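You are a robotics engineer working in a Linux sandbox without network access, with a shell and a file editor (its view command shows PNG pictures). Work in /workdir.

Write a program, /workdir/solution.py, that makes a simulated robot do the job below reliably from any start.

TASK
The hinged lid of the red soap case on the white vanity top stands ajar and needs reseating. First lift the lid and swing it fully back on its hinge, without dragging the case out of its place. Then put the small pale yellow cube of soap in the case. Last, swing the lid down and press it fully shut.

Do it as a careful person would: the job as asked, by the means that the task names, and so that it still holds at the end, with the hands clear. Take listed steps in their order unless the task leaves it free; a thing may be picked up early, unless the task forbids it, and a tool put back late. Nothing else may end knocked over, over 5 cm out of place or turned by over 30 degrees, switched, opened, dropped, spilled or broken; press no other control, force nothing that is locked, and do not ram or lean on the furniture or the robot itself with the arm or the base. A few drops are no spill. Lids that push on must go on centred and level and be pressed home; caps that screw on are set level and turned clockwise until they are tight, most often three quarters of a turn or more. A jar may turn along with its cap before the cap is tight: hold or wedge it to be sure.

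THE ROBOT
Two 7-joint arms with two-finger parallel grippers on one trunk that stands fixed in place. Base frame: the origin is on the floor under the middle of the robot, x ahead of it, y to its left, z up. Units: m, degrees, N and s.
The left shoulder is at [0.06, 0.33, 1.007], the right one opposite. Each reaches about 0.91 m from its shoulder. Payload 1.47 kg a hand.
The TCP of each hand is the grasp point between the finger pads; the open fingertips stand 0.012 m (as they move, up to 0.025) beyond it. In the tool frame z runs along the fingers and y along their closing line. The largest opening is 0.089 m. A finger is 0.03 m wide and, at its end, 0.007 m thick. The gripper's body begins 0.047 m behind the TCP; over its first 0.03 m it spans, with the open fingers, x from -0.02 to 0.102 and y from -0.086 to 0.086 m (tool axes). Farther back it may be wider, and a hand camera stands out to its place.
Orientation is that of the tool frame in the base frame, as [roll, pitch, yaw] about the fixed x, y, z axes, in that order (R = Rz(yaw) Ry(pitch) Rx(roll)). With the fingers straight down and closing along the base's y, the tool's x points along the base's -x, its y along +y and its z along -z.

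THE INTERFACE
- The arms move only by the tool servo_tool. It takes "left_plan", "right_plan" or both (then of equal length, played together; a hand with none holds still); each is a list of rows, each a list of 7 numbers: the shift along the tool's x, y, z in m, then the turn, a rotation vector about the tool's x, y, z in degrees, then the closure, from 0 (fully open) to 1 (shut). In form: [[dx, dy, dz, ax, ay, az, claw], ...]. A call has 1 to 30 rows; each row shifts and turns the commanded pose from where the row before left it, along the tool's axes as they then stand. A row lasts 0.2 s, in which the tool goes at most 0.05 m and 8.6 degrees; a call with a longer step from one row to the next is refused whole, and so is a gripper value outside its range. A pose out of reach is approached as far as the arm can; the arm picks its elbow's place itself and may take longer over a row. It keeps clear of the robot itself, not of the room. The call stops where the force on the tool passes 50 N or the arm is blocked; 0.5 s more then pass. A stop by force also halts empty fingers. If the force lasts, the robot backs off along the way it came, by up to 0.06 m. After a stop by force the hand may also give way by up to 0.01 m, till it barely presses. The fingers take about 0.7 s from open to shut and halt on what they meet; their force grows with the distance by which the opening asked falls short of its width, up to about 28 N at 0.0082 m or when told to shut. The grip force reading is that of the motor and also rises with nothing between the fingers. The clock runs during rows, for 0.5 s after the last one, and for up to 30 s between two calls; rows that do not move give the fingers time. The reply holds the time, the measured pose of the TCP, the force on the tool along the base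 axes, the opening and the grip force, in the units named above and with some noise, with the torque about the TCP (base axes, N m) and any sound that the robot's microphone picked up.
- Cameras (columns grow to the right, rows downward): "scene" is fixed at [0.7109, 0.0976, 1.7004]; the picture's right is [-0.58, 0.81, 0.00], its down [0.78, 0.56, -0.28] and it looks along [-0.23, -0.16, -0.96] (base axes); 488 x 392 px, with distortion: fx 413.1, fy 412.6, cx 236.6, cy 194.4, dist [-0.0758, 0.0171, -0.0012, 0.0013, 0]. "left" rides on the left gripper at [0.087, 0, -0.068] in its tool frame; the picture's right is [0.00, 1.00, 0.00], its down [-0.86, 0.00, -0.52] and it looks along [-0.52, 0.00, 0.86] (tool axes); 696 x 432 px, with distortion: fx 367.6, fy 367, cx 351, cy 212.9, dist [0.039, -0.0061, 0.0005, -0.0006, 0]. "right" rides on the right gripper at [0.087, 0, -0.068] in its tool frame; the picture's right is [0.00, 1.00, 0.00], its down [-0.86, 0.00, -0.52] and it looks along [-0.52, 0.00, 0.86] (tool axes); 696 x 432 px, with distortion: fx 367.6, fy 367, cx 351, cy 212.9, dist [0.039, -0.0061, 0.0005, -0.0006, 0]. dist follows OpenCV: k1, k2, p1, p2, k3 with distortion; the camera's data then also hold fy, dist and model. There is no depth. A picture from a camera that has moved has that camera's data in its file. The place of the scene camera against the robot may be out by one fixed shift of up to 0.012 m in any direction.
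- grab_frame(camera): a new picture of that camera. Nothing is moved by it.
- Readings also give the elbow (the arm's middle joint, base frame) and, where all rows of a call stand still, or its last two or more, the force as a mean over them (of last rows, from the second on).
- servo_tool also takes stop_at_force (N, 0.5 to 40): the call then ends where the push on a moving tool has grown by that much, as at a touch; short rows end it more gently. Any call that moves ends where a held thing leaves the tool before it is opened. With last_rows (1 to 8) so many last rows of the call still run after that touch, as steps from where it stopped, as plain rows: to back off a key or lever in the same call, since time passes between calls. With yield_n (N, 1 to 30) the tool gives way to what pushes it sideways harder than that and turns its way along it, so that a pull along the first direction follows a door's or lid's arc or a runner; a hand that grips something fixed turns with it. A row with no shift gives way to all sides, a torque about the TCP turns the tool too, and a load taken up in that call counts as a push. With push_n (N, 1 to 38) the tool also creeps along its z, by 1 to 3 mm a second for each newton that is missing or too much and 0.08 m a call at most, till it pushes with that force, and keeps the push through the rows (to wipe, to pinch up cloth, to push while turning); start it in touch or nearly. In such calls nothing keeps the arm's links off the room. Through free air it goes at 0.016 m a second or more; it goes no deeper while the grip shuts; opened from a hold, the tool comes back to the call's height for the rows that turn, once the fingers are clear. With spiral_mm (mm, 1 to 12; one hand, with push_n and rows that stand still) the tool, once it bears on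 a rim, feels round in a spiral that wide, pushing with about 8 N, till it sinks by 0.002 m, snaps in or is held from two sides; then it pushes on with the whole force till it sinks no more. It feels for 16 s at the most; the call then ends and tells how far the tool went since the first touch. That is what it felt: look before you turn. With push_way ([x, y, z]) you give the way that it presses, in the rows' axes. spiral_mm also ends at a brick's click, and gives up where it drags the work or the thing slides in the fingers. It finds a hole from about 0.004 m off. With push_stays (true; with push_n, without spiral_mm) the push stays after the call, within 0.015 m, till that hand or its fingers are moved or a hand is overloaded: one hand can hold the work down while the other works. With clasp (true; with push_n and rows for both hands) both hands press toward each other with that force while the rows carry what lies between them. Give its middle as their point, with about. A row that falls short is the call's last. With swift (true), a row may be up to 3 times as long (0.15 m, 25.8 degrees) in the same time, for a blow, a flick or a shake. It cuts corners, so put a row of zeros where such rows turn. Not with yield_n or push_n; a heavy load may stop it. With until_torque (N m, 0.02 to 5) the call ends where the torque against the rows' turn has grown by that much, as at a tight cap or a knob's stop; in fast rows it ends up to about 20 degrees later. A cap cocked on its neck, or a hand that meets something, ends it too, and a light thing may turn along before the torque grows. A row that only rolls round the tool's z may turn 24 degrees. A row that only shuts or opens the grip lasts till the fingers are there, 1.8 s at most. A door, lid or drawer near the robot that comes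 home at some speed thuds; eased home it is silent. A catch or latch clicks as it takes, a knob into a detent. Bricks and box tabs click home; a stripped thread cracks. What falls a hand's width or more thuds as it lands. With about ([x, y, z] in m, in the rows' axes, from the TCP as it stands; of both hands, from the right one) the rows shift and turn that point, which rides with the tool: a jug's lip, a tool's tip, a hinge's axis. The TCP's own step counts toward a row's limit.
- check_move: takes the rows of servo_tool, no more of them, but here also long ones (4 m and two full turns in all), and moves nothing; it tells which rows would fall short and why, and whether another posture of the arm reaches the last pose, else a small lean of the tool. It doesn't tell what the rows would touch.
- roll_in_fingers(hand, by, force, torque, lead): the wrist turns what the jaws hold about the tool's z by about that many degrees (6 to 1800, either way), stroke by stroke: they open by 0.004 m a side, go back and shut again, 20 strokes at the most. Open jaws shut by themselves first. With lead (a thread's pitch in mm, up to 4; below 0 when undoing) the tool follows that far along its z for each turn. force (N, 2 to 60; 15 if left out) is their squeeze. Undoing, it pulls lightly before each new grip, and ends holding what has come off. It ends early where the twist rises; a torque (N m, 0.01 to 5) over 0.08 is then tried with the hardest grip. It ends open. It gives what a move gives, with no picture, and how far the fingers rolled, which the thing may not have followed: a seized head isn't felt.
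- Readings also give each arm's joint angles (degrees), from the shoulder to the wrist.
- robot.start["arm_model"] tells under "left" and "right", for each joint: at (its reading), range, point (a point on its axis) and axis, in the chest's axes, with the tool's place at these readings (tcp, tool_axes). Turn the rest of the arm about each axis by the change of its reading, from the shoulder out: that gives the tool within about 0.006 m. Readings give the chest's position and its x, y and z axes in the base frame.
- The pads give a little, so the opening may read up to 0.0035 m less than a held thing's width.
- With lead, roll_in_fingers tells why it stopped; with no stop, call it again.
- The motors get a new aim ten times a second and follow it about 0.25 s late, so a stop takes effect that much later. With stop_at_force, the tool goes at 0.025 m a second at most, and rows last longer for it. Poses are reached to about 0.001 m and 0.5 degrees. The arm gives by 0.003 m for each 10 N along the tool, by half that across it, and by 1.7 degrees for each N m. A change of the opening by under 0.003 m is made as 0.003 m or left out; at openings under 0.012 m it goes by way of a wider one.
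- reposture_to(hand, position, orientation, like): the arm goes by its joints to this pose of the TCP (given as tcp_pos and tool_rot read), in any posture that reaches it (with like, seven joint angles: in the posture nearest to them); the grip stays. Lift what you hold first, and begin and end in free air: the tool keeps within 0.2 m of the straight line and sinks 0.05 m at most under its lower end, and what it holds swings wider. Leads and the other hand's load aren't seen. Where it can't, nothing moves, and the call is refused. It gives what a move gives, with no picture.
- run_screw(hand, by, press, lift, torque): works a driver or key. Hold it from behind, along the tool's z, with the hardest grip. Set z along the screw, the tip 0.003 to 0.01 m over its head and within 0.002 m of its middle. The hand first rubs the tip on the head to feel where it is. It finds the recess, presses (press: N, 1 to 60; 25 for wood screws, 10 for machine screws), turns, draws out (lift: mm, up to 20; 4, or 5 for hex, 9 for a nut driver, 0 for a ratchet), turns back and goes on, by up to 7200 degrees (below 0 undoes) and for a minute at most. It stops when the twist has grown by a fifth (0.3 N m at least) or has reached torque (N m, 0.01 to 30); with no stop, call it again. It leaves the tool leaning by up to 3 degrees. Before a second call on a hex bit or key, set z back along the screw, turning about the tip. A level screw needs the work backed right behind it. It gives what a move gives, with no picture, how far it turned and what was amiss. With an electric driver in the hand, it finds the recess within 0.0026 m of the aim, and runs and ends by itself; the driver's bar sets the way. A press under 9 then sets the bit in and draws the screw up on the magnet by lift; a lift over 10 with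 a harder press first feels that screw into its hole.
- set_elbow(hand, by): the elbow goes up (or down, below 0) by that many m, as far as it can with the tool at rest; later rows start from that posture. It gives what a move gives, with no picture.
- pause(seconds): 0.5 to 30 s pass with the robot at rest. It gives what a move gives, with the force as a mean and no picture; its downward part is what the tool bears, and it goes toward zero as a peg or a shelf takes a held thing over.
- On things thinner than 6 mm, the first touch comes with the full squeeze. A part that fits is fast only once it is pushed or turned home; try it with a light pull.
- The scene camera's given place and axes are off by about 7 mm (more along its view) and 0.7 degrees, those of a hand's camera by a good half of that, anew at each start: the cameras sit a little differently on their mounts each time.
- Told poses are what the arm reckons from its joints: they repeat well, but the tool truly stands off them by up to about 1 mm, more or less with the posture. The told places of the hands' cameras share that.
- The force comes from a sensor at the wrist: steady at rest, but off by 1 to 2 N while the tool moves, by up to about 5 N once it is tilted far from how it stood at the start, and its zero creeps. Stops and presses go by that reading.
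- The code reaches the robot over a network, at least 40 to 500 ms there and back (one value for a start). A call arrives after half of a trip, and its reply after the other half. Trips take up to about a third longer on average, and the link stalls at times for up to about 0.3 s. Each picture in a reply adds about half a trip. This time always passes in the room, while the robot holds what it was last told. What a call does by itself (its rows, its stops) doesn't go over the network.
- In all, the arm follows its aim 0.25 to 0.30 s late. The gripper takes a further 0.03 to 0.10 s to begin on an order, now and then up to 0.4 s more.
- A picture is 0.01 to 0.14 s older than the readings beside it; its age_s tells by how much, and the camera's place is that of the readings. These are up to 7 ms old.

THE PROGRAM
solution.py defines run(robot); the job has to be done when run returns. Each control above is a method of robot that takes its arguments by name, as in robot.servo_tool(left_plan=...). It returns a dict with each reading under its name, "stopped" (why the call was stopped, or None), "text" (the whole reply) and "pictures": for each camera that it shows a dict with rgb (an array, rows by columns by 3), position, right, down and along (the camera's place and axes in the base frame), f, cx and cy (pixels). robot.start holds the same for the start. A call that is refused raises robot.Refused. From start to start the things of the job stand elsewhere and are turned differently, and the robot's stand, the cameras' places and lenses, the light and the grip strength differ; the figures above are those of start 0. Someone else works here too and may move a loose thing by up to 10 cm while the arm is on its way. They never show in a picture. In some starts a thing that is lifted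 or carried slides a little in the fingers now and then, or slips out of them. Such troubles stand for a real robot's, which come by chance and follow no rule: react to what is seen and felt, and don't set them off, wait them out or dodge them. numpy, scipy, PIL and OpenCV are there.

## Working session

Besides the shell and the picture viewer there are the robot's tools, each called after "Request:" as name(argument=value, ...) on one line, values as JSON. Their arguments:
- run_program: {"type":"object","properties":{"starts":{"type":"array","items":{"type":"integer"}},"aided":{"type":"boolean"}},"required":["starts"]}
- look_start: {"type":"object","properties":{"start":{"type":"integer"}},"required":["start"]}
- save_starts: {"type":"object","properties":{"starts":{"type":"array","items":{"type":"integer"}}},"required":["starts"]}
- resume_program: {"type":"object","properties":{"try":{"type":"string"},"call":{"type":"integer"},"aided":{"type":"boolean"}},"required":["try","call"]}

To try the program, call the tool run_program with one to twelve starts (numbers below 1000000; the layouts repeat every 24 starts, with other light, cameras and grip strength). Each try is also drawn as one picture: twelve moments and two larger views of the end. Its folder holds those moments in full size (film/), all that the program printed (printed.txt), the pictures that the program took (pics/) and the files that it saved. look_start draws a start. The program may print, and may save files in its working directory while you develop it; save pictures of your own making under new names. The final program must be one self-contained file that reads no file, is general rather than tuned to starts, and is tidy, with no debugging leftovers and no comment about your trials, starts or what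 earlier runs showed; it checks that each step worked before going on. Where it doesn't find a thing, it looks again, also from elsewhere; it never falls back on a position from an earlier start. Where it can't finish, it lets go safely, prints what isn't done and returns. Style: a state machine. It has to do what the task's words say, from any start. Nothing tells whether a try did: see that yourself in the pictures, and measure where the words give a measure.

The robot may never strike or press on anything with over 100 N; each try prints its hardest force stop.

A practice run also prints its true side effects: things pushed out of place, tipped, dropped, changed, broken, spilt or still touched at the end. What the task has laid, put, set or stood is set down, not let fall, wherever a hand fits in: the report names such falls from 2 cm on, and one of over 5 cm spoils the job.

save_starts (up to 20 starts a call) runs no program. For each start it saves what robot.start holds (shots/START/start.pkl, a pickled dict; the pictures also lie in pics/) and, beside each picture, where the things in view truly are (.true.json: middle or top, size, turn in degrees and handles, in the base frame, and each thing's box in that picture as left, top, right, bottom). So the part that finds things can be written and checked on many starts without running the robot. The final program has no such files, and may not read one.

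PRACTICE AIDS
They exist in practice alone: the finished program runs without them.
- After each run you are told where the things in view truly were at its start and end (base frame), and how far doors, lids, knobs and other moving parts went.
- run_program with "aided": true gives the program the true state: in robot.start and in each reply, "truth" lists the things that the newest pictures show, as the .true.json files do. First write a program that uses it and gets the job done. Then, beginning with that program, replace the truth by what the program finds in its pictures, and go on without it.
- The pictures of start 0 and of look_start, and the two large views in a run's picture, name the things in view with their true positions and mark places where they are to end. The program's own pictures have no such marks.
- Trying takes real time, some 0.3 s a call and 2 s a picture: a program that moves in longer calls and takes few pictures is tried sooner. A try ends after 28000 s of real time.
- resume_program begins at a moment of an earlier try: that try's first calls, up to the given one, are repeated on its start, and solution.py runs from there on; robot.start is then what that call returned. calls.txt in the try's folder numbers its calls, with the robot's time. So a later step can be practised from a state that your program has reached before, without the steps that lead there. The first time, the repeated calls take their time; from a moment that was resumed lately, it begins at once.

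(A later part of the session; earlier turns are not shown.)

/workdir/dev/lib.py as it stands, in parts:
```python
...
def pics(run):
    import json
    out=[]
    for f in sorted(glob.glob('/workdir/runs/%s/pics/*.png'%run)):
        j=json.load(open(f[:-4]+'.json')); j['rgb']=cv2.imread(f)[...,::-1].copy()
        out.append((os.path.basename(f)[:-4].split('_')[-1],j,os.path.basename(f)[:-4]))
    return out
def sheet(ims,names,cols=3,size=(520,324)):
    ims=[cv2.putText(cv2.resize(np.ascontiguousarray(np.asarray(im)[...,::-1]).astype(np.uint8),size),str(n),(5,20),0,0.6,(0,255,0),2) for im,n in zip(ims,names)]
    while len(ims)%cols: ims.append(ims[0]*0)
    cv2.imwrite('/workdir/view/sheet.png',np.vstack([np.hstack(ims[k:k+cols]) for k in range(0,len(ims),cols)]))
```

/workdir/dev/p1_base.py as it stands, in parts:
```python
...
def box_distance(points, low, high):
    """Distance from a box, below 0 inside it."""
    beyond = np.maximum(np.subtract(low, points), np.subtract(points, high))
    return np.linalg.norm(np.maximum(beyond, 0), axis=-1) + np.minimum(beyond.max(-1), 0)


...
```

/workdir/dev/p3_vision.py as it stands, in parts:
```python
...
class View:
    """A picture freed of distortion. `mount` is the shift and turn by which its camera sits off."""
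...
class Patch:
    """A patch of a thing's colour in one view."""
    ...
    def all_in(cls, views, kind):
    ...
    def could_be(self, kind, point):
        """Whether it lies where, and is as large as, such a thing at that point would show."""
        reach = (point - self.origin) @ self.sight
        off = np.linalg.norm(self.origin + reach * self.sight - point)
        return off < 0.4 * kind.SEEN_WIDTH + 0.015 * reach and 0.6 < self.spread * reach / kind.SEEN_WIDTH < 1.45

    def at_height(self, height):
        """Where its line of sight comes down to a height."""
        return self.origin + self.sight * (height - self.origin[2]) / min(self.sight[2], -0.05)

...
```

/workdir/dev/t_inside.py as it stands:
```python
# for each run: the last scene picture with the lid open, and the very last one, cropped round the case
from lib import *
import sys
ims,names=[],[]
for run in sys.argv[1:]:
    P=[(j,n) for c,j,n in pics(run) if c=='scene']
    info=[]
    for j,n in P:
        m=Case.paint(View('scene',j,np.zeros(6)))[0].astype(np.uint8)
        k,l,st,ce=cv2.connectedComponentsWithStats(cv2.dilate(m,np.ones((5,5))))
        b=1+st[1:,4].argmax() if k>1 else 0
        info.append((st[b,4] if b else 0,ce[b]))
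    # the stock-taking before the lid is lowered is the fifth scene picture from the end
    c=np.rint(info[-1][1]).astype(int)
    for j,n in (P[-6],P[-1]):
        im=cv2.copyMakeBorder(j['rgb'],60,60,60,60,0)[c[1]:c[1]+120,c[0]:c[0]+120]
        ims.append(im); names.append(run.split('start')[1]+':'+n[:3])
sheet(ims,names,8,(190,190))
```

View /workdir/view/sheet.png

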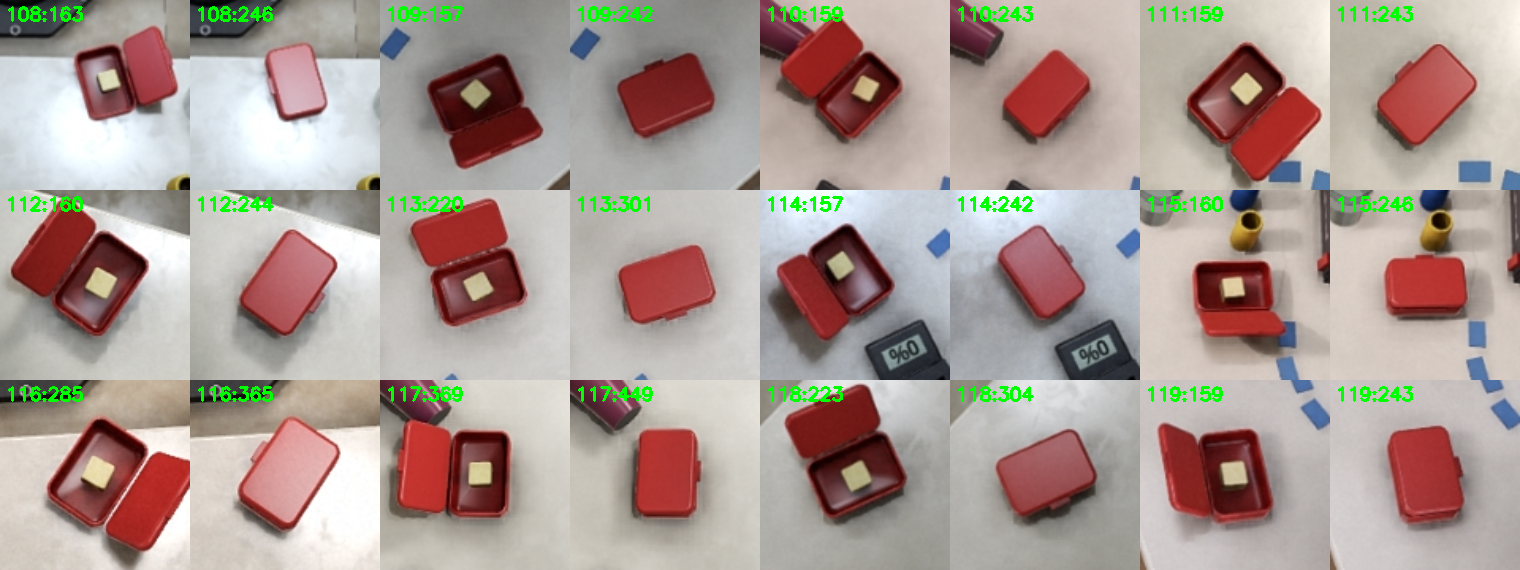

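View /workdir/runs/037_start117/film.png

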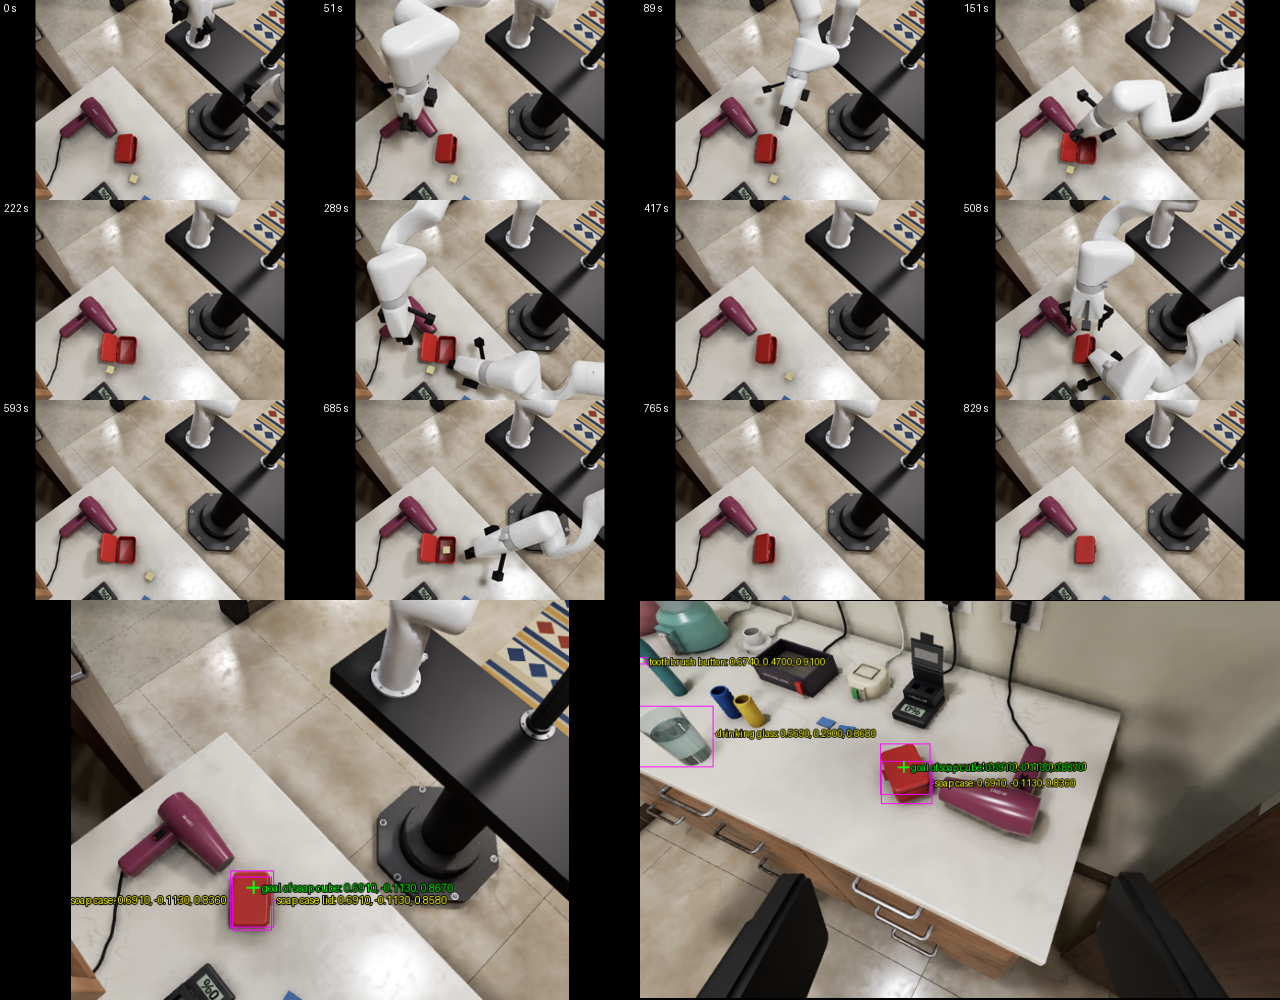

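```bash
cd /workdir/dev && cat > t_track.py <<'E'
# where the scene camera has the cube, picture by picture
from lib import *
import sys
for run in sys.argv[1:]:
    out=[]
    for c,j,n in pics(run):
        v=View(c,j,np.zeros(6))
        ps=[p for p in Patch.all_in([v],Cube) if p.could_be(Cube,p.at_height(0.832)) and box_distance(p.at_height(0.832),(0.5,-.4,0),(0.85,.4,2))<0]
        if c=='scene': out.append(n[:3]+':'+' '.join('(%.3f,%.3f)'%tuple(p.at_height(0.832)[:2]) for p in ps))
    print(run,' '.join(out),'\n')
E
python t_track.py 037_start113 037_start116 037_start117 037_start118; sed -n 36,62p ../runs/037_start117/calls.txt; ls ../runs/037_start117/film
```

```text
037_start113 000:(0.642,0.176) 013:(0.642,0.176) 053:(0.642,0.175) 064: 100:(0.642,0.175) 111:(0.642,0.175) 137:(0.638,0.239) 175:(0.638,0.239) 194: 220:(0.669,0.018) 228:(0.670,0.019) 237:(0.673,0.017) 269: 276: 301: 

037_start116 000:(0.538,0.172) 013:(0.538,0.172) 058:(0.538,0.172) 090:(0.627,0.240) 127:(0.627,0.240) 137:(0.627,0.240) 170:(0.627,0.240) 181:(0.627,0.240) 205: 242: 260: 285:(0.546,0.081) 293:(0.546,0.081) 302:(0.549,0.084) 334: 341: 365: 

037_start117 000:(0.754,-0.011) 013:(0.754,-0.012) 055:(0.754,-0.012) 066:(0.754,-0.012) 103:(0.795,-0.091) 114:(0.795,-0.091) 123:(0.796,-0.091) 160:(0.796,-0.091) 170:(0.796,-0.091) 203:(0.796,-0.091) 214:(0.796,-0.091) 242:(0.706,0.021) 276: 285: 317:(0.706,0.021) 327:(0.706,0.021) 344: 369:(0.707,-0.108) 377:(0.707,-0.108) 386:(0.710,-0.112) 417: 424: 449: 

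037_start118 000:(0.658,0.159) 013:(0.658,0.158) (0.694,0.275) 056:(0.658,0.158) (0.695,0.273) 067:(0.735,0.001) (0.768,0.053) 104:(0.658,0.158) (0.694,0.275) 115:(0.658,0.158) 141:(0.607,0.059) (0.694,0.274) 179:(0.608,0.059) (0.694,0.274) 197:(0.693,0.275) 223:(0.625,-0.052) (0.694,0.274) 231:(0.625,-0.052) (0.694,0.275) 240:(0.626,-0.051) (0.693,0.275) 272:(0.694,0.275) 279:(0.694,0.274) 304:(0.694,0.274) 

36 79.4 s check_move
37 80.0 s check_move
38 80.6 s check_move
39 85.8 s servo_tool
40 87.7 s servo_tool
41 87.9 s grab_frame
42 88.3 s grab_frame
43 88.7 s grab_frame
44 92.5 s servo_tool
45 95.7 s servo_tool
46 96.4 s check_move
47 97.0 s check_move
48 103.1 s servo_tool
49 105.1 s servo_tool
50 105.3 s grab_frame
51 105.7 s grab_frame
52 106.0 s grab_frame
53 109.8 s servo_tool
54 114.7 s servo_tool
55 118.8 s servo_tool
56 120.3 s servo_tool
57 123.7 s servo_tool
58 124.3 s check_move
59 129.7 s servo_tool
60 130.9 s reposture_to
61 132.2 s servo_tool
62 133.6 s servo_tool
00_0s.png
01_51s.png
02_89s.png
03_151s.png
04_222s.png
05_289s.png
06_417s.png
07_508s.png
08_593s.png
09_685s.png
10_765s.png
11_829s.png
```

```bash
cd /workdir/dev && cat > t_a.py <<'E'
from lib import *
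P=pics('037_start116')
S=[(j['rgb'],'116:'+n) for c,j,n in P if 173<=int(n[:3])<=206][:8]
P=pics('037_start117')
S+=[(j['rgb'],'117:'+n) for c,j,n in P if 64<=int(n[:3])<=101][:8]
sheet([a for a,b in S],[b for a,b in S],4,(390,250))
E
python t_a.py
```

```text
(no output)
```

View /workdir/view/sheet.png

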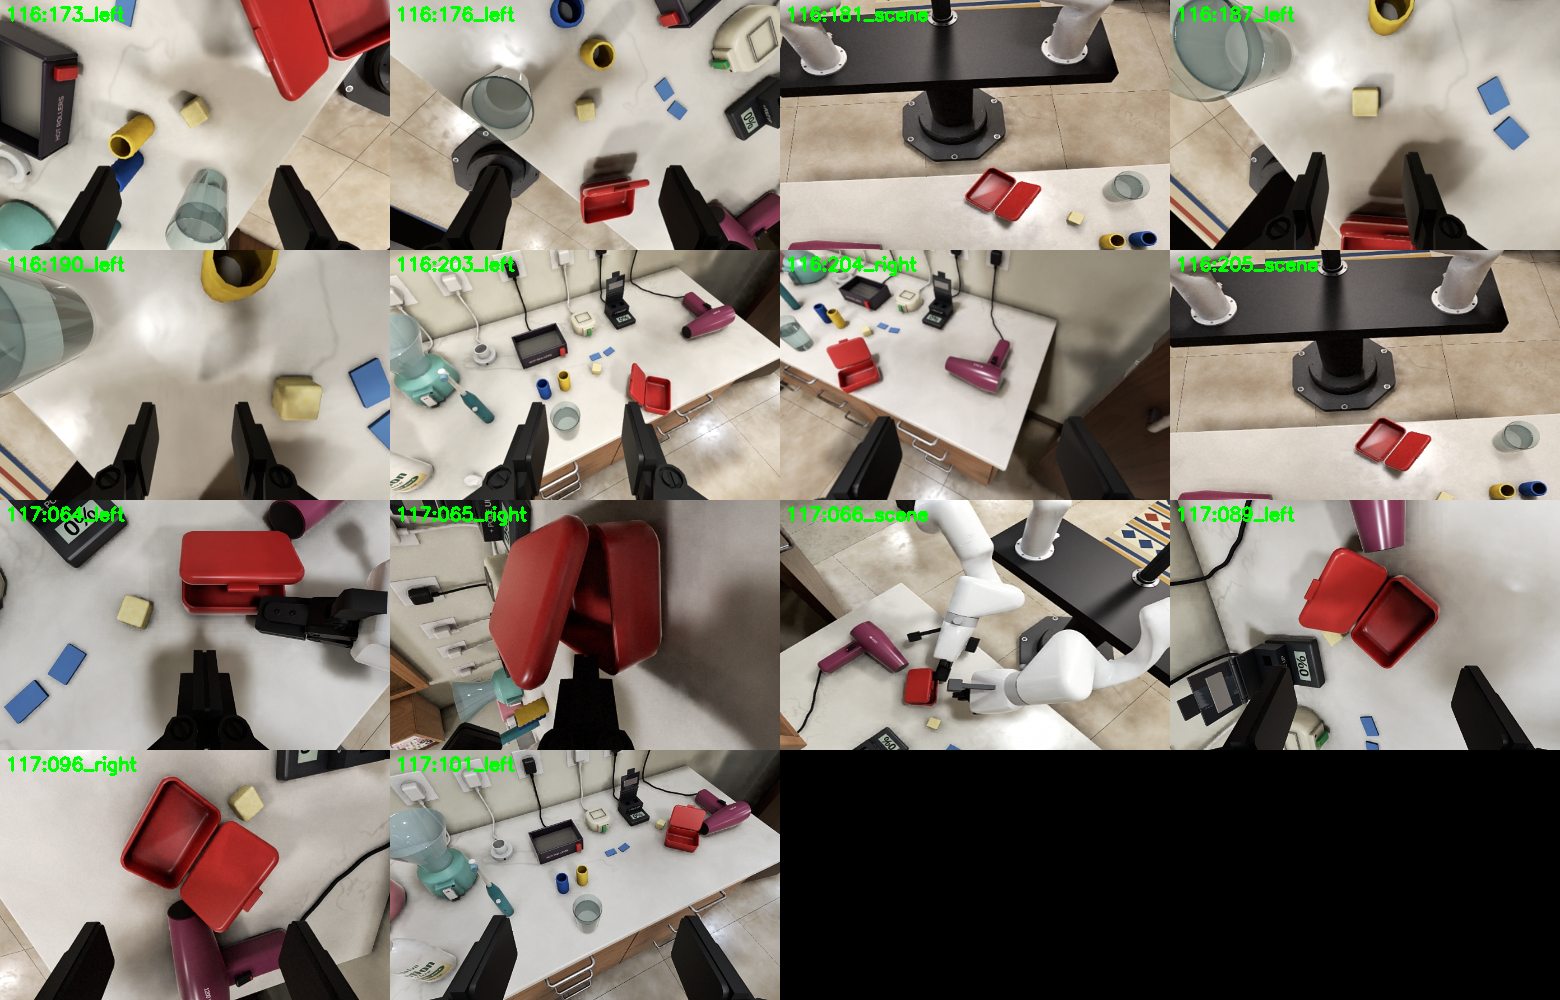

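Request:
run_program(starts=[120,121,122,123,124,125,126,127,128,129,130,131])

```text
start 120: the program ran to its end; ended at 451 s after 210 calls; force stops 0; side effects: none; picture: runs/038_start120/film.png
truly, at the start (base frame, m): soap case lid middle [0.725, 0.07, 0.875], turned to 29.8 degrees (shut 0.0, open 130.0); soap cube middle [0.619, -0.097, 0.832], turned 85.0 degrees; soap case middle [0.721, 0.064, 0.836], turned -32.0 degrees; drinking glass middle [0.569, 0.39, 0.868], turned -90.0 degrees
truly, at the end (base frame, m): soap case lid middle [0.727, 0.067, 0.858], turned to -0.0 degrees (shut 0.0, open 130.0); soap case middle [0.727, 0.067, 0.836], turned -32.0 degrees; brush head middle [0.678, 0.57, 1.032], turned to -0.0 degrees (shut 0.0, open 360.0); drinking glass middle [0.569, 0.39, 0.868], turned -90.0 degrees
truly, parts that move: soap case lid turns from 0 (shut) to 130 (open) degrees: 29.8 at the start, -0 to 130 on the way, -0 at the end; brush head turns from 0 (shut) to 360 (open) degrees: -0 at the start, -0 to -0 on the way, -0 at the end; charger contact lid turns from 0 (shut) to 100 (open) degrees: 100 at the start, 100 to 100 on the way, 100 at the end; vaporiser switch turns from -9 (shut) to 9 (open) degrees: -9 at the start, -9 to -9 on the way, -9 at the end; roller heater switch turns from -9 (shut) to 9 (open) degrees: -9 at the start, -9 to -9 on the way, -9 at the end; hair dryer switch turns from -9 (shut) to 9 (open) degrees: -9 at the start, -9 to -9 on the way, -9 at the end; vanity top right drawer slides from 0 (shut) to 362 (open) mm: 0 at the start, 0 to 0 on the way, 0 at the end; vanity second right drawer slides from 0 (shut) to 362 (open) mm: 0 at the start, 0 to 0 on the way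, 0 at the end
Done: the lid was swung back, the soap is in the case and the lid is shut.

start 121: the program ran to its end; ended at 505 s after 267 calls; force stops 0; side effects: none; picture: runs/038_start121/film.png
truly, at the start (base frame, m): soap case lid middle [0.562, 0.035, 0.875], turned to 29.8 degrees (shut 0.0, open 130.0); soap cube middle [0.615, 0.15, 0.832], turned 30.0 degrees; soap case middle [0.561, 0.028, 0.836], turned -11.0 degrees; drinking glass middle [0.569, 0.29, 0.868], turned -90.0 degrees; brush head middle [0.678, 0.47, 1.032], turned to -0.0 degrees (shut 0.0, open 360.0); hair roller middle [0.689, 0.25, 0.851], turned -90.0 degrees; hair roller middle [0.689, 0.31, 0.851], turned -90.0 degrees; tissue wad middle [0.557, 0.523, 0.834], turned -89.0 degrees; electric toothbrush middle [0.689, 0.47, 0.93], turned -90.0 degrees
truly, at the end (base frame, m): soap case lid middle [0.564, 0.031, 0.858], turned to -0.0 degrees (shut 0.0, open 130.0); soap case middle [0.564, 0.031, 0.836], turned -11.0 degrees; brush head middle [0.678, 0.47, 1.032], turned to -0.0 degrees (shut 0.0, open 360.0); drinking glass middle [0.569, 0.29, 0.868], turned -90.0 degrees; toothbrush button middle [0.674, 0.47, 0.91], slid to -0.0 (shut 0.0, open 0.003)
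truly, parts that move: soap case lid turns from 0 (shut) to 130 (open) degrees: 29.8 at the start, -0 to 130 on the way, -0 at the end; brush head turns from 0 (shut) to 360 (open) degrees: -0 at the start, -0 to -0 on the way, -0 at the end; toothbrush button slides from 0 (shut) to 3 (open) mm: -0 at the start, -0 to -0 on the way, -0 at the end; roller heater switch turns from -9 (shut) to 9 (open) degrees: -9 at the start, -9 to -9 on the way, -9 at the end; vaporiser switch turns from -9 (shut) to 9 (open) degrees: -9 at the start, -9 to -9 on the way, -9 at the end; charger contact lid turns from 0 (shut) to 100 (open) degrees: 100 at the start, 100 to 100 on the way, 100 at the end; hair dryer switch turns from -9 (shut) to 9 (open) degrees: -9 at the start, -9 to -9 on the way, -9 at the end; vanity top right drawer slides from 0 (shut) to 362 (open) mm: 0 at the start, 0 to 0 on the way, 0 at the end
Setback in taking the soap: the cube does not show where it was
Done: the lid was swung back, the soap is in the case and the lid is shut.

start 122: the program ran to its end; ended at 430 s after 213 calls; force stops 0; side effects: none; picture: runs/038_start122/film.png
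truly, at the start (base frame, m): soap case lid middle [0.635, 0.157, 0.875], turned to 29.8 degrees (shut 0.0, open 130.0); soap cube middle [0.74, -0.029, 0.832], turned -49.0 degrees; soap case middle [0.633, 0.164, 0.836], turned -163.0 degrees; hair dryer middle [0.749, -0.17, 0.852], turned -90.0 degrees; drinking glass middle [0.569, 0.39, 0.868], turned -90.0 degrees; hair dryer switch middle [0.744, -0.212, 0.872], turned to -9.0 degrees (shut -9.0, open 9.0)
truly, at the end (base frame, m): soap case lid middle [0.638, 0.161, 0.858], turned to -0.0 degrees (shut 0.0, open 130.0); soap case middle [0.638, 0.161, 0.836], turned -162.0 degrees; brush head middle [0.678, 0.57, 1.032], turned to -0.0 degrees (shut 0.0, open 360.0); drinking glass middle [0.569, 0.39, 0.868], turned -90.0 degrees
truly, parts that move: soap case lid turns from 0 (shut) to 130 (open) degrees: 29.8 at the start, -0 to 130 on the way, -0 at the end; hair dryer switch turns from -9 (shut) to 9 (open) degrees: -9 at the start, -9 to -9 on the way, -9 at the end; brush head turns from 0 (shut) to 360 (open) degrees: -0 at the start, -0 to -0 on the way, -0 at the end; roller heater switch turns from -9 (shut) to 9 (open) degrees: -9 at the start, -9 to -9 on the way, -9 at the end; vaporiser switch turns from -9 (shut) to 9 (open) degrees: -9 at the start, -9 to -9 on the way, -9 at the end; charger contact lid turns from 0 (shut) to 100 (open) degrees: 100 at the start, 100 to 100 on the way, 100 at the end; toothbrush button slides from 0 (shut) to 3 (open) mm: -0 at the start, -0 to -0 on the way, -0 at the end; vanity top right drawer slides from 0 (shut) to 362 (open) mm: 0 at the start, 0 to 0 on the way, 0 at the end
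Done: the lid was swung back, the soap is in the case and the lid is shut.

start 123: the program ran to its end; ended at 449 s after 211 calls; force stops 0; side effects: none; picture: runs/038_start123/film.png
truly, at the start (base frame, m): soap case lid middle [0.602, 0.064, 0.875], turned to 29.8 degrees (shut 0.0, open 130.0); soap cube middle [0.604, -0.025, 0.832], turned -100.0 degrees; soap case middle [0.609, 0.063, 0.836], turned 85.0 degrees; drinking glass middle [0.569, 0.29, 0.868], turned -90.0 degrees; hair roller middle [0.689, 0.25, 0.851], turned -90.0 degrees; hair roller middle [0.689, 0.31, 0.851], turned -90.0 degrees; toothbrush button middle [0.674, 0.47, 0.91], slid to -0.0 (shut 0.0, open 0.003); electric toothbrush middle [0.689, 0.47, 0.93], turned -90.0 degrees; mosquito mat middle [0.749, 0.12, 0.822], turned -90.0 degrees; tissue wad middle [0.558, 0.523, 0.834], turned -89.0 degrees; mosquito mat middle [0.749, 0.07, 0.822], turned -75.0 degrees; roller heater switch middle [0.794, 0.215, 0.845], turned to -9.0 degrees (shut -9.0, open 9.0)
truly, at the end (base frame, m): soap case lid middle [0.607, 0.063, 0.858], turned to -0.0 degrees (shut 0.0, open 130.0); soap case middle [0.607, 0.063, 0.836], turned 85.0 degrees; brush head middle [0.678, 0.47, 1.032], turned to -0.0 degrees (shut 0.0, open 360.0); drinking glass middle [0.569, 0.29, 0.868], turned -90.0 degrees; toothbrush button middle [0.674, 0.47, 0.91], slid to -0.0 (shut 0.0, open 0.003)
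truly, parts that move: soap case lid turns from 0 (shut) to 130 (open) degrees: 29.8 at the start, -0 to 130 on the way, -0 at the end; toothbrush button slides from 0 (shut) to 3 (open) mm: -0 at the start, -0 to -0 on the way, -0 at the end; roller heater switch turns from -9 (shut) to 9 (open) degrees: -9 at the start, -9 to -9 on the way, -9 at the end; brush head turns from 0 (shut) to 360 (open) degrees: -0 at the start, -0 to -0 on the way, -0 at the end; vaporiser switch turns from -9 (shut) to 9 (open) degrees: -9 at the start, -9 to -9 on the way, -9 at the end; charger contact lid turns from 0 (shut) to 100 (open) degrees: 100 at the start, 100 to 100 on the way, 100 at the end; hair dryer switch turns from -9 (shut) to 9 (open) degrees: -9 at the start, -9 to -9 on the way, -9 at the end; vanity top right drawer slides from 0 (shut) to 362 (open) mm: 0 at the start, 0 to 0 on the way, 0 at the end
Done: the lid was swung back, the soap is in the case and the lid is shut.

start 124: the program ran to its end; ended at 698 s after 349 calls; force stops 0; side effects: none; picture: runs/038_start124/film.png
truly, at the start (base frame, m): soap case lid middle [0.649, -0.082, 0.875], turned to 29.8 degrees (shut 0.0, open 130.0); soap cube middle [0.57, -0.208, 0.832], turned -86.0 degrees; soap case middle [0.65, -0.075, 0.836], turned 168.0 degrees; drinking glass middle [0.569, 0.34, 0.868], turned -90.0 degrees; hair dryer middle [0.749, -0.221, 0.852], turned -90.0 degrees; hair dryer switch middle [0.744, -0.262, 0.872], turned to -9.0 degrees (shut -9.0, open 9.0)
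truly, at the end (base frame, m): soap case lid middle [0.658, -0.076, 0.858], turned to -0.0 degrees (shut 0.0, open 130.0); soap case middle [0.658, -0.076, 0.836], turned 178.0 degrees; brush head middle [0.678, 0.52, 1.032], turned to -0.0 degrees (shut 0.0, open 360.0); drinking glass middle [0.569, 0.34, 0.868], turned -90.0 degrees; toothbrush button middle [0.674, 0.52, 0.91], slid to -0.0 (shut 0.0, open 0.003)
truly, parts that move: soap case lid turns from 0 (shut) to 130 (open) degrees: 29.8 at the start, -0 to 130 on the way, -0 at the end; hair dryer switch turns from -9 (shut) to 9 (open) degrees: -9 at the start, -9 to -9 on the way, -9 at the end; toothbrush button slides from 0 (shut) to 3 (open) mm: -0 at the start, -0 to -0 on the way, -0 at the end; brush head turns from 0 (shut) to 360 (open) degrees: -0 at the start, -0 to -0 on the way, -0 at the end; charger contact lid turns from 0 (shut) to 100 (open) degrees: 100 at the start, 100 to 100 on the way, 100 at the end; vaporiser switch turns from -9 (shut) to 9 (open) degrees: -9 at the start, -9 to -9 on the way, -9 at the end; roller heater switch turns from -9 (shut) to 9 (open) degrees: -9 at the start, -9 to -9 on the way, -9 at the end; vanity top right drawer slides from 0 (shut) to 362 (open) mm: 0 at the start, 0 to 0 on the way, 0 at the end
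Setback in checking the case: the case or its lid is not where it should be
Setback in putting the soap in the case: the right hand did not get through: stopped in row 14 (right hand): the held thing left the tool; the commanded pose is now the measured one
Done: the lid was swung back, the soap is in the case and the lid is shut.

start 125: the program ran to its end; ended at 441 s after 212 calls; force stops 0; side effects: none; picture: runs/038_start125/film.png
truly, at the start (base frame, m): soap case lid middle [0.728, 0.247, 0.875], turned to 29.8 degrees (shut 0.0, open 130.0); soap cube middle [0.572, -0.044, 0.832], turned -25.0 degrees; soap case middle [0.726, 0.254, 0.836], turned -163.0 degrees; drinking glass middle [0.619, 0.39, 0.868], turned -90.0 degrees; hair dryer middle [0.799, -0.171, 0.852], turned -90.0 degrees; hair roller middle [0.739, 0.35, 0.851], turned -90.0 degrees; hair roller middle [0.739, 0.41, 0.851], turned -90.0 degrees; hair dryer switch middle [0.794, -0.212, 0.872], turned to -9.0 degrees (shut -9.0, open 9.0)
truly, at the end (base frame, m): soap case lid middle [0.73, 0.25, 0.858], turned to -0.0 degrees (shut 0.0, open 130.0); soap case middle [0.73, 0.25, 0.836], turned -163.0 degrees; drinking glass middle [0.619, 0.39, 0.868], turned -90.0 degrees; brush head middle [0.728, 0.57, 1.032], turned to -0.0 degrees (shut 0.0, open 360.0)
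truly, parts that move: soap case lid turns from 0 (shut) to 130 (open) degrees: 29.8 at the start, -0 to 130 on the way, -0 at the end; hair dryer switch turns from -9 (shut) to 9 (open) degrees: -9 at the start, -9 to -9 on the way, -9 at the end; brush head turns from 0 (shut) to 360 (open) degrees: -0 at the start, -0 to -0 on the way, -0 at the end; roller heater switch turns from -9 (shut) to 9 (open) degrees: -9 at the start, -9 to -9 on the way, -9 at the end; toothbrush button slides from 0 (shut) to 3 (open) mm: -0 at the start, -0 to -0 on the way, -0 at the end; vaporiser switch turns from -9 (shut) to 9 (open) degrees: -9 at the start, -9 to -9 on the way, -9 at the end; charger contact lid turns from 0 (shut) to 100 (open) degrees: 100 at the start, 100 to 100 on the way, 100 at the end; vanity top middle drawer slides from 0 (shut) to 362 (open) mm: 0 at the start, 0 to 0 on the way, 0 at the end
Done: the lid was swung back, the soap is in the case and the lid is shut.

start 126: the program ran to its end; ended at 421 s after 218 calls; force stops 0; side effects: none; picture: runs/038_start126/film.png
truly, at the start (base frame, m): soap case lid middle [0.561, 0.227, 0.875], turned to 29.8 degrees (shut 0.0, open 130.0); soap cube middle [0.541, -0.235, 0.832], turned -112.0 degrees; soap case middle [0.558, 0.233, 0.836], turned -153.0 degrees; drinking glass middle [0.569, 0.34, 0.868], turned -90.0 degrees; hair dryer middle [0.749, -0.22, 0.852], turned -90.0 degrees; hair roller middle [0.689, 0.3, 0.851], turned -90.0 degrees; hair roller middle [0.689, 0.36, 0.851], turned -90.0 degrees; mosquito mat middle [0.749, 0.12, 0.822], turned -75.0 degrees
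truly, at the end (base frame, m): soap case lid middle [0.561, 0.23, 0.858], turned to -0.0 degrees (shut 0.0, open 130.0); soap case middle [0.561, 0.23, 0.836], turned -153.0 degrees; brush head middle [0.678, 0.52, 1.032], turned to -0.0 degrees (shut 0.0, open 360.0); drinking glass middle [0.569, 0.34, 0.868], turned -90.0 degrees; toothbrush button middle [0.674, 0.52, 0.91], slid to -0.0 (shut 0.0, open 0.003)
truly, parts that move: soap case lid turns from 0 (shut) to 130 (open) degrees: 29.8 at the start, -0 to 130 on the way, -0 at the end; brush head turns from 0 (shut) to 360 (open) degrees: -0 at the start, -0 to -0 on the way, -0 at the end; toothbrush button slides from 0 (shut) to 3 (open) mm: -0 at the start, -0 to -0 on the way, -0 at the end; roller heater switch turns from -9 (shut) to 9 (open) degrees: -9 at the start, -9 to -9 on the way, -9 at the end; vaporiser switch turns from -9 (shut) to 9 (open) degrees: -9 at the start, -9 to -9 on the way, -9 at the end; charger contact lid turns from 0 (shut) to 100 (open) degrees: 100 at the start, 100 to 100 on the way, 100 at the end; vanity top middle drawer slides from 0 (shut) to 362 (open) mm: 0 at the start, 0 to 0 on the way, 0 at the end; hair dryer switch turns from -9 (shut) to 9 (open) degrees: -9 at the start, -9 to -9 on the way, -9 at the end
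Done: the lid was swung back, the soap is in the case and the lid is shut.

start 127: the program ran to its end; ended at 496 s after 268 calls; force stops 0; side effects: none; picture: runs/038_start127/film.png
truly, at the start (base frame, m): soap case lid middle [0.543, 0.103, 0.875], turned to 29.8 degrees (shut 0.0, open 130.0); soap cube middle [0.588, 0.195, 0.832], turned -158.0 degrees; soap case middle [0.543, 0.096, 0.836], turned 0.0 degrees; drinking glass middle [0.569, 0.39, 0.868], turned -90.0 degrees; hair roller middle [0.689, 0.35, 0.851], turned -90.0 degrees; hair roller middle [0.689, 0.41, 0.851], turned -90.0 degrees; hair dryer middle [0.749, -0.171, 0.852], turned -90.0 degrees
truly, at the end (base frame, m): soap case lid middle [0.543, 0.1, 0.858], turned to -0.0 degrees (shut 0.0, open 130.0); soap case middle [0.543, 0.101, 0.836], turned 0.0 degrees; brush head middle [0.678, 0.57, 1.032], turned to -0.0 degrees (shut 0.0, open 360.0); drinking glass middle [0.569, 0.39, 0.868], turned -90.0 degrees
truly, parts that move: soap case lid turns from 0 (shut) to 130 (open) degrees: 29.8 at the start, -0 to 130 on the way, -0 at the end; brush head turns from 0 (shut) to 360 (open) degrees: -0 at the start, -0 to -0 on the way, -0 at the end; roller heater switch turns from -9 (shut) to 9 (open) degrees: -9 at the start, -9 to -9 on the way, -9 at the end; vaporiser switch turns from -9 (shut) to 9 (open) degrees: -9 at the start, -9 to -9 on the way, -9 at the end; charger contact lid turns from 0 (shut) to 100 (open) degrees: 100 at the start, 100 to 100 on the way, 100 at the end; hair dryer switch turns from -9 (shut) to 9 (open) degrees: -9 at the start, -9 to -9 on the way, -9 at the end; vanity top right drawer slides from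 0 (shut) to 362 (open) mm: 0 at the start, 0 to 0 on the way, 0 at the end; toothbrush button slides from 0 (shut) to 3 (open) mm: -0 at the start, -0 to -0 on the way, -0 at the end
Setback in putting the soap in the case: the left hand did not get through: stopped in row 8 (left hand): the held thing left the tool; the commanded pose is now the measured one
Done: the lid was swung back, the soap is in the case and the lid is shut.

start 128: the program ran to its end; ended at 408 s after 211 calls; force stops 0; side effects: none; picture: runs/038_start128/film.png
truly, at the start (base frame, m): soap case lid middle [0.631, 0.159, 0.875], turned to 29.8 degrees (shut 0.0, open 130.0); soap cube middle [0.629, -0.011, 0.832], turned 172.0 degrees; soap case middle [0.624, 0.161, 0.836], turned -110.0 degrees; drinking glass middle [0.619, 0.29, 0.868], turned -90.0 degrees; toothbrush button middle [0.724, 0.47, 0.91], slid to -0.0 (shut 0.0, open 0.003)
truly, at the end (base frame, m): soap case lid middle [0.628, 0.16, 0.858], turned to -0.0 degrees (shut 0.0, open 130.0); soap case middle [0.628, 0.16, 0.836], turned -110.0 degrees; brush head middle [0.728, 0.47, 1.032], turned to -0.0 degrees (shut 0.0, open 360.0); drinking glass middle [0.619, 0.29, 0.868], turned -90.0 degrees
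truly, parts that move: soap case lid turns from 0 (shut) to 130 (open) degrees: 29.8 at the start, -0 to 130 on the way, -0 at the end; toothbrush button slides from 0 (shut) to 3 (open) mm: -0 at the start, -0 to -0 on the way, -0 at the end; brush head turns from 0 (shut) to 360 (open) degrees: -0 at the start, -0 to -0 on the way, -0 at the end; roller heater switch turns from -9 (shut) to 9 (open) degrees: -9 at the start, -9 to -9 on the way, -9 at the end; vaporiser switch turns from -9 (shut) to 9 (open) degrees: -9 at the start, -9 to -9 on the way, -9 at the end; charger contact lid turns from 0 (shut) to 100 (open) degrees: 100 at the start, 100 to 100 on the way, 100 at the end; vanity top middle drawer slides from 0 (shut) to 362 (open) mm: 0 at the start, 0 to 0 on the way, 0 at the end; vanity top right drawer slides from 0 (shut) to 362 (open) mm: 0 at the start, 0 to 0 on the way, 0 at the end
Done: the lid was swung back, the soap is in the case and the lid is shut.

start 129: the program ran to its end; ended at 492 s after 267 calls; force stops 0; side effects: none; picture: runs/038_start129/film.png
truly, at the start (base frame, m): soap case lid middle [0.739, 0.026, 0.875], turned to 29.8 degrees (shut 0.0, open 130.0); soap cube middle [0.564, -0.214, 0.832], turned 140.0 degrees; soap case middle [0.734, 0.031, 0.836], turned -136.0 degrees; drinking glass middle [0.569, 0.34, 0.868], turned -90.0 degrees
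truly, at the end (base frame, m): soap case lid middle [0.74, 0.029, 0.858], turned to -0.0 degrees (shut 0.0, open 130.0); soap case middle [0.74, 0.029, 0.836], turned -136.0 degrees; brush head middle [0.678, 0.52, 1.032], turned to -0.0 degrees (shut 0.0, open 360.0); drinking glass middle [0.569, 0.34, 0.868], turned -90.0 degrees; toothbrush button middle [0.674, 0.52, 0.91], slid to -0.0 (shut 0.0, open 0.003)
truly, parts that move: soap case lid turns from 0 (shut) to 130 (open) degrees: 29.8 at the start, -0 to 130 on the way, -0 at the end; toothbrush button slides from 0 (shut) to 3 (open) mm: -0 at the start, -0 to -0 on the way, -0 at the end; brush head turns from 0 (shut) to 360 (open) degrees: -0 at the start, -0 to -0 on the way, -0 at the end; vaporiser switch turns from -9 (shut) to 9 (open) degrees: -9 at the start, -9 to -9 on the way, -9 at the end; charger contact lid turns from 0 (shut) to 100 (open) degrees: 100 at the start, 100 to 100 on the way, 100 at the end; roller heater switch turns from -9 (shut) to 9 (open) degrees: -9 at the start, -9 to -9 on the way, -9 at the end; hair dryer switch turns from -9 (shut) to 9 (open) degrees: -9 at the start, -9 to -9 on the way, -9 at the end; vanity top right drawer slides from 0 (shut) to 362 (open) mm: 0 at the start, 0 to 0 on the way, 0 at the end
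Setback in taking the soap: the cube does not show where it was
Done: the lid was swung back, the soap is in the case and the lid is shut.

start 130: the program ran to its end; ended at 452 s after 211 calls; force stops 0; side effects: none; picture: runs/038_start130/film.png
truly, at the start (base frame, m): soap case lid middle [0.644, 0.131, 0.875], turned to 29.8 degrees (shut 0.0, open 130.0); soap cube middle [0.567, -0.236, 0.832], turned -81.0 degrees; soap case middle [0.65, 0.128, 0.836], turned 61.0 degrees; drinking glass middle [0.569, 0.34, 0.868], turned -90.0 degrees; hair dryer middle [0.749, -0.221, 0.852], turned -90.0 degrees
truly, at the end (base frame, m): soap case lid middle [0.648, 0.128, 0.858], turned to -0.0 degrees (shut 0.0, open 130.0); soap case middle [0.648, 0.129, 0.836], turned 61.0 degrees; brush head middle [0.678, 0.52, 1.032], turned to -0.0 degrees (shut 0.0, open 360.0); drinking glass middle [0.569, 0.34, 0.868], turned -90.0 degrees; toothbrush button middle [0.674, 0.52, 0.91], slid to -0.0 (shut 0.0, open 0.003)
truly, parts that move: soap case lid turns from 0 (shut) to 130 (open) degrees: 29.8 at the start, -0 to 130 on the way, -0 at the end; toothbrush button slides from 0 (shut) to 3 (open) mm: -0 at the start, -0 to -0 on the way, -0 at the end; brush head turns from 0 (shut) to 360 (open) degrees: -0 at the start, -0 to -0 on the way, -0 at the end; roller heater switch turns from -9 (shut) to 9 (open) degrees: -9 at the start, -9 to -9 on the way, -9 at the end; vaporiser switch turns from -9 (shut) to 9 (open) degrees: -9 at the start, -9 to -9 on the way, -9 at the end; charger contact lid turns from 0 (shut) to 100 (open) degrees: 100 at the start, 100 to 100 on the way, 100 at the end; hair dryer switch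 turns from -9 (shut) to 9 (open) degrees: -9 at the start, -9 to -9 on the way, -9 at the end; vanity top right drawer slides from 0 (shut) to 362 (open) mm: 0 at the start, 0 to 0 on the way, 0 at the end
Done: the lid was swung back, the soap is in the case and the lid is shut.

start 131: the program ran to its end; ended at 445 s after 210 calls; force stops 0; side effects: none; picture: runs/038_start131/film.png
truly, at the start (base frame, m): soap case lid middle [0.643, 0.156, 0.875], turned to 29.8 degrees (shut 0.0, open 130.0); soap cube middle [0.67, 0.068, 0.832], turned 81.0 degrees; soap case middle [0.642, 0.163, 0.836], turned -176.0 degrees; drinking glass middle [0.619, 0.39, 0.868], turned -90.0 degrees
truly, at the end (base frame, m): soap case lid middle [0.646, 0.16, 0.858], turned to -0.0 degrees (shut 0.0, open 130.0); soap case middle [0.646, 0.16, 0.836], turned -176.0 degrees; drinking glass middle [0.619, 0.39, 0.868], turned -90.0 degrees; brush head middle [0.728, 0.57, 1.032], turned to -0.0 degrees (shut 0.0, open 360.0)
truly, parts that move: soap case lid turns from 0 (shut) to 130 (open) degrees: 29.8 at the start, -0 to 130 on the way, -0 at the end; brush head turns from 0 (shut) to 360 (open) degrees: -0 at the start, -0 to -0 on the way, -0 at the end; roller heater switch turns from -9 (shut) to 9 (open) degrees: -9 at the start, -9 to -9 on the way, -9 at the end; vaporiser switch turns from -9 (shut) to 9 (open) degrees: -9 at the start, -9 to -9 on the way, -9 at the end; toothbrush button slides from 0 (shut) to 3 (open) mm: -0 at the start, -0 to -0 on the way, -0 at the end; charger contact lid turns from 0 (shut) to 100 (open) degrees: 100 at the start, 100 to 100 on the way, 100 at the end; hair dryer switch turns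 from -9 (shut) to 9 (open) degrees: -9 at the start, -9 to -9 on the way, -9 at the end; vanity top right drawer slides from 0 (shut) to 362 (open) mm: 0 at the start, 0 to 0 on the way, 0 at the end
Done: the lid was swung back, the soap is in the case and the lid is shut.
```

```bash
cd /workdir/dev && python t_inside.py $(cd ../runs; ls -d 038_*) && cp ../view/sheet.png ../view/inside.png && python t_track.py 038_start121 038_start129 038_start124 038_start127 && cat > t_a.py <<'E'
from lib import *
P=pics('038_start124')
S=[(j['rgb'],n) for c,j,n in P if 50<=int(n[:3])<=106][:12]
sheet([a for a,b in S],[b for a,b in S],4,(390,250))
E
python t_a.py; sed -n 38,75p ../runs/038_start124/calls.txt | tr '\n' ';'
```

```text
038_start121 000:(0.613,0.144) 013:(0.684,0.250) (0.613,0.144) 055:(0.684,0.250) (0.613,0.144) 066:(0.684,0.252) (0.613,0.144) 102:(0.684,0.252) (0.613,0.144) 113:(0.684,0.250) (0.613,0.144) 138:(0.685,0.249) (0.581,0.199) 177:(0.685,0.250) (0.582,0.199) 195:(0.684,0.251) 221:(0.685,0.250) 230:(0.684,0.252) 239:(0.682,0.253) 271:(0.684,0.253) 278:(0.684,0.252) 303:(0.684,0.253) 

038_start129 000:(0.693,0.305) (0.564,-0.218) 013:(0.693,0.305) (0.564,-0.218) 053:(0.563,-0.218) 064:(0.563,-0.219) 100:(0.693,0.305) (0.563,-0.218) 111:(0.694,0.304) (0.564,-0.218) 136:(0.625,-0.220) (0.694,0.304) 174:(0.625,-0.220) (0.693,0.304) 192:(0.693,0.307) 218:(0.693,0.305) 226:(0.690,0.305) 235:(0.691,0.305) 267:(0.694,0.305) 274:(0.695,0.300) 299:(0.694,0.304) 

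038_start124 000:(0.571,-0.211) 013:(0.571,-0.211) 055:(0.571,-0.211) 066:(0.571,-0.211) 104:(0.571,-0.211) 113:(0.571,-0.211) 150:(0.571,-0.211) (0.698,0.344) 160:(0.697,0.344) 194:(0.571,-0.211) 205:(0.571,-0.211) 229:(0.542,-0.197) 265:(0.543,-0.197) 283: 308:(0.660,-0.072) 316:(0.660,-0.072) 325:(0.662,-0.074) 357: 364:(0.697,0.340) 388: 

038_start127 000:(0.588,0.187) 013:(0.588,0.187) 053:(0.587,0.187) 064:(0.587,0.187) 100:(0.588,0.188) 111:(0.588,0.188) 137:(0.643,0.221) 176:(0.643,0.221) 194: 220:(0.540,0.092) 229:(0.540,0.092) 238:(0.542,0.095) 270: 277: 302: 

38 79.0 s check_move;39 84.8 s servo_tool;40 86.7 s servo_tool;41 86.9 s grab_frame;42 87.3 s grab_frame;43 87.7 s grab_frame;44 91.6 s servo_tool;45 94.7 s servo_tool;46 95.7 s check_move;47 96.4 s check_move;48 102.8 s servo_tool;49 104.7 s servo_tool;50 105.0 s grab_frame;51 105.4 s grab_frame;52 105.8 s grab_frame;53 109.7 s servo_tool;54 115.4 s servo_tool;55 118.3 s servo_tool;56 121.2 s servo_tool;57 123.3 s servo_tool;58 126.6 s servo_tool;59 127.3 s check_move;60 132.7 s servo_tool;61 133.6 s reposture_to;62 135.0 s servo_tool;63 136.3 s servo_tool;64 137.7 s servo_tool;65 141.3 s servo_tool;66 141.9 s check_move;67 146.7 s servo_tool;68 147.7 s reposture_to;69 148.3 s check_move;70 154.7 s servo_tool;71 154.9 s grab_frame;72 155.8 s check_move;73 161.2 s servo_tool;74 162.2 s reposture_to;75 162.8 s check_move;
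```

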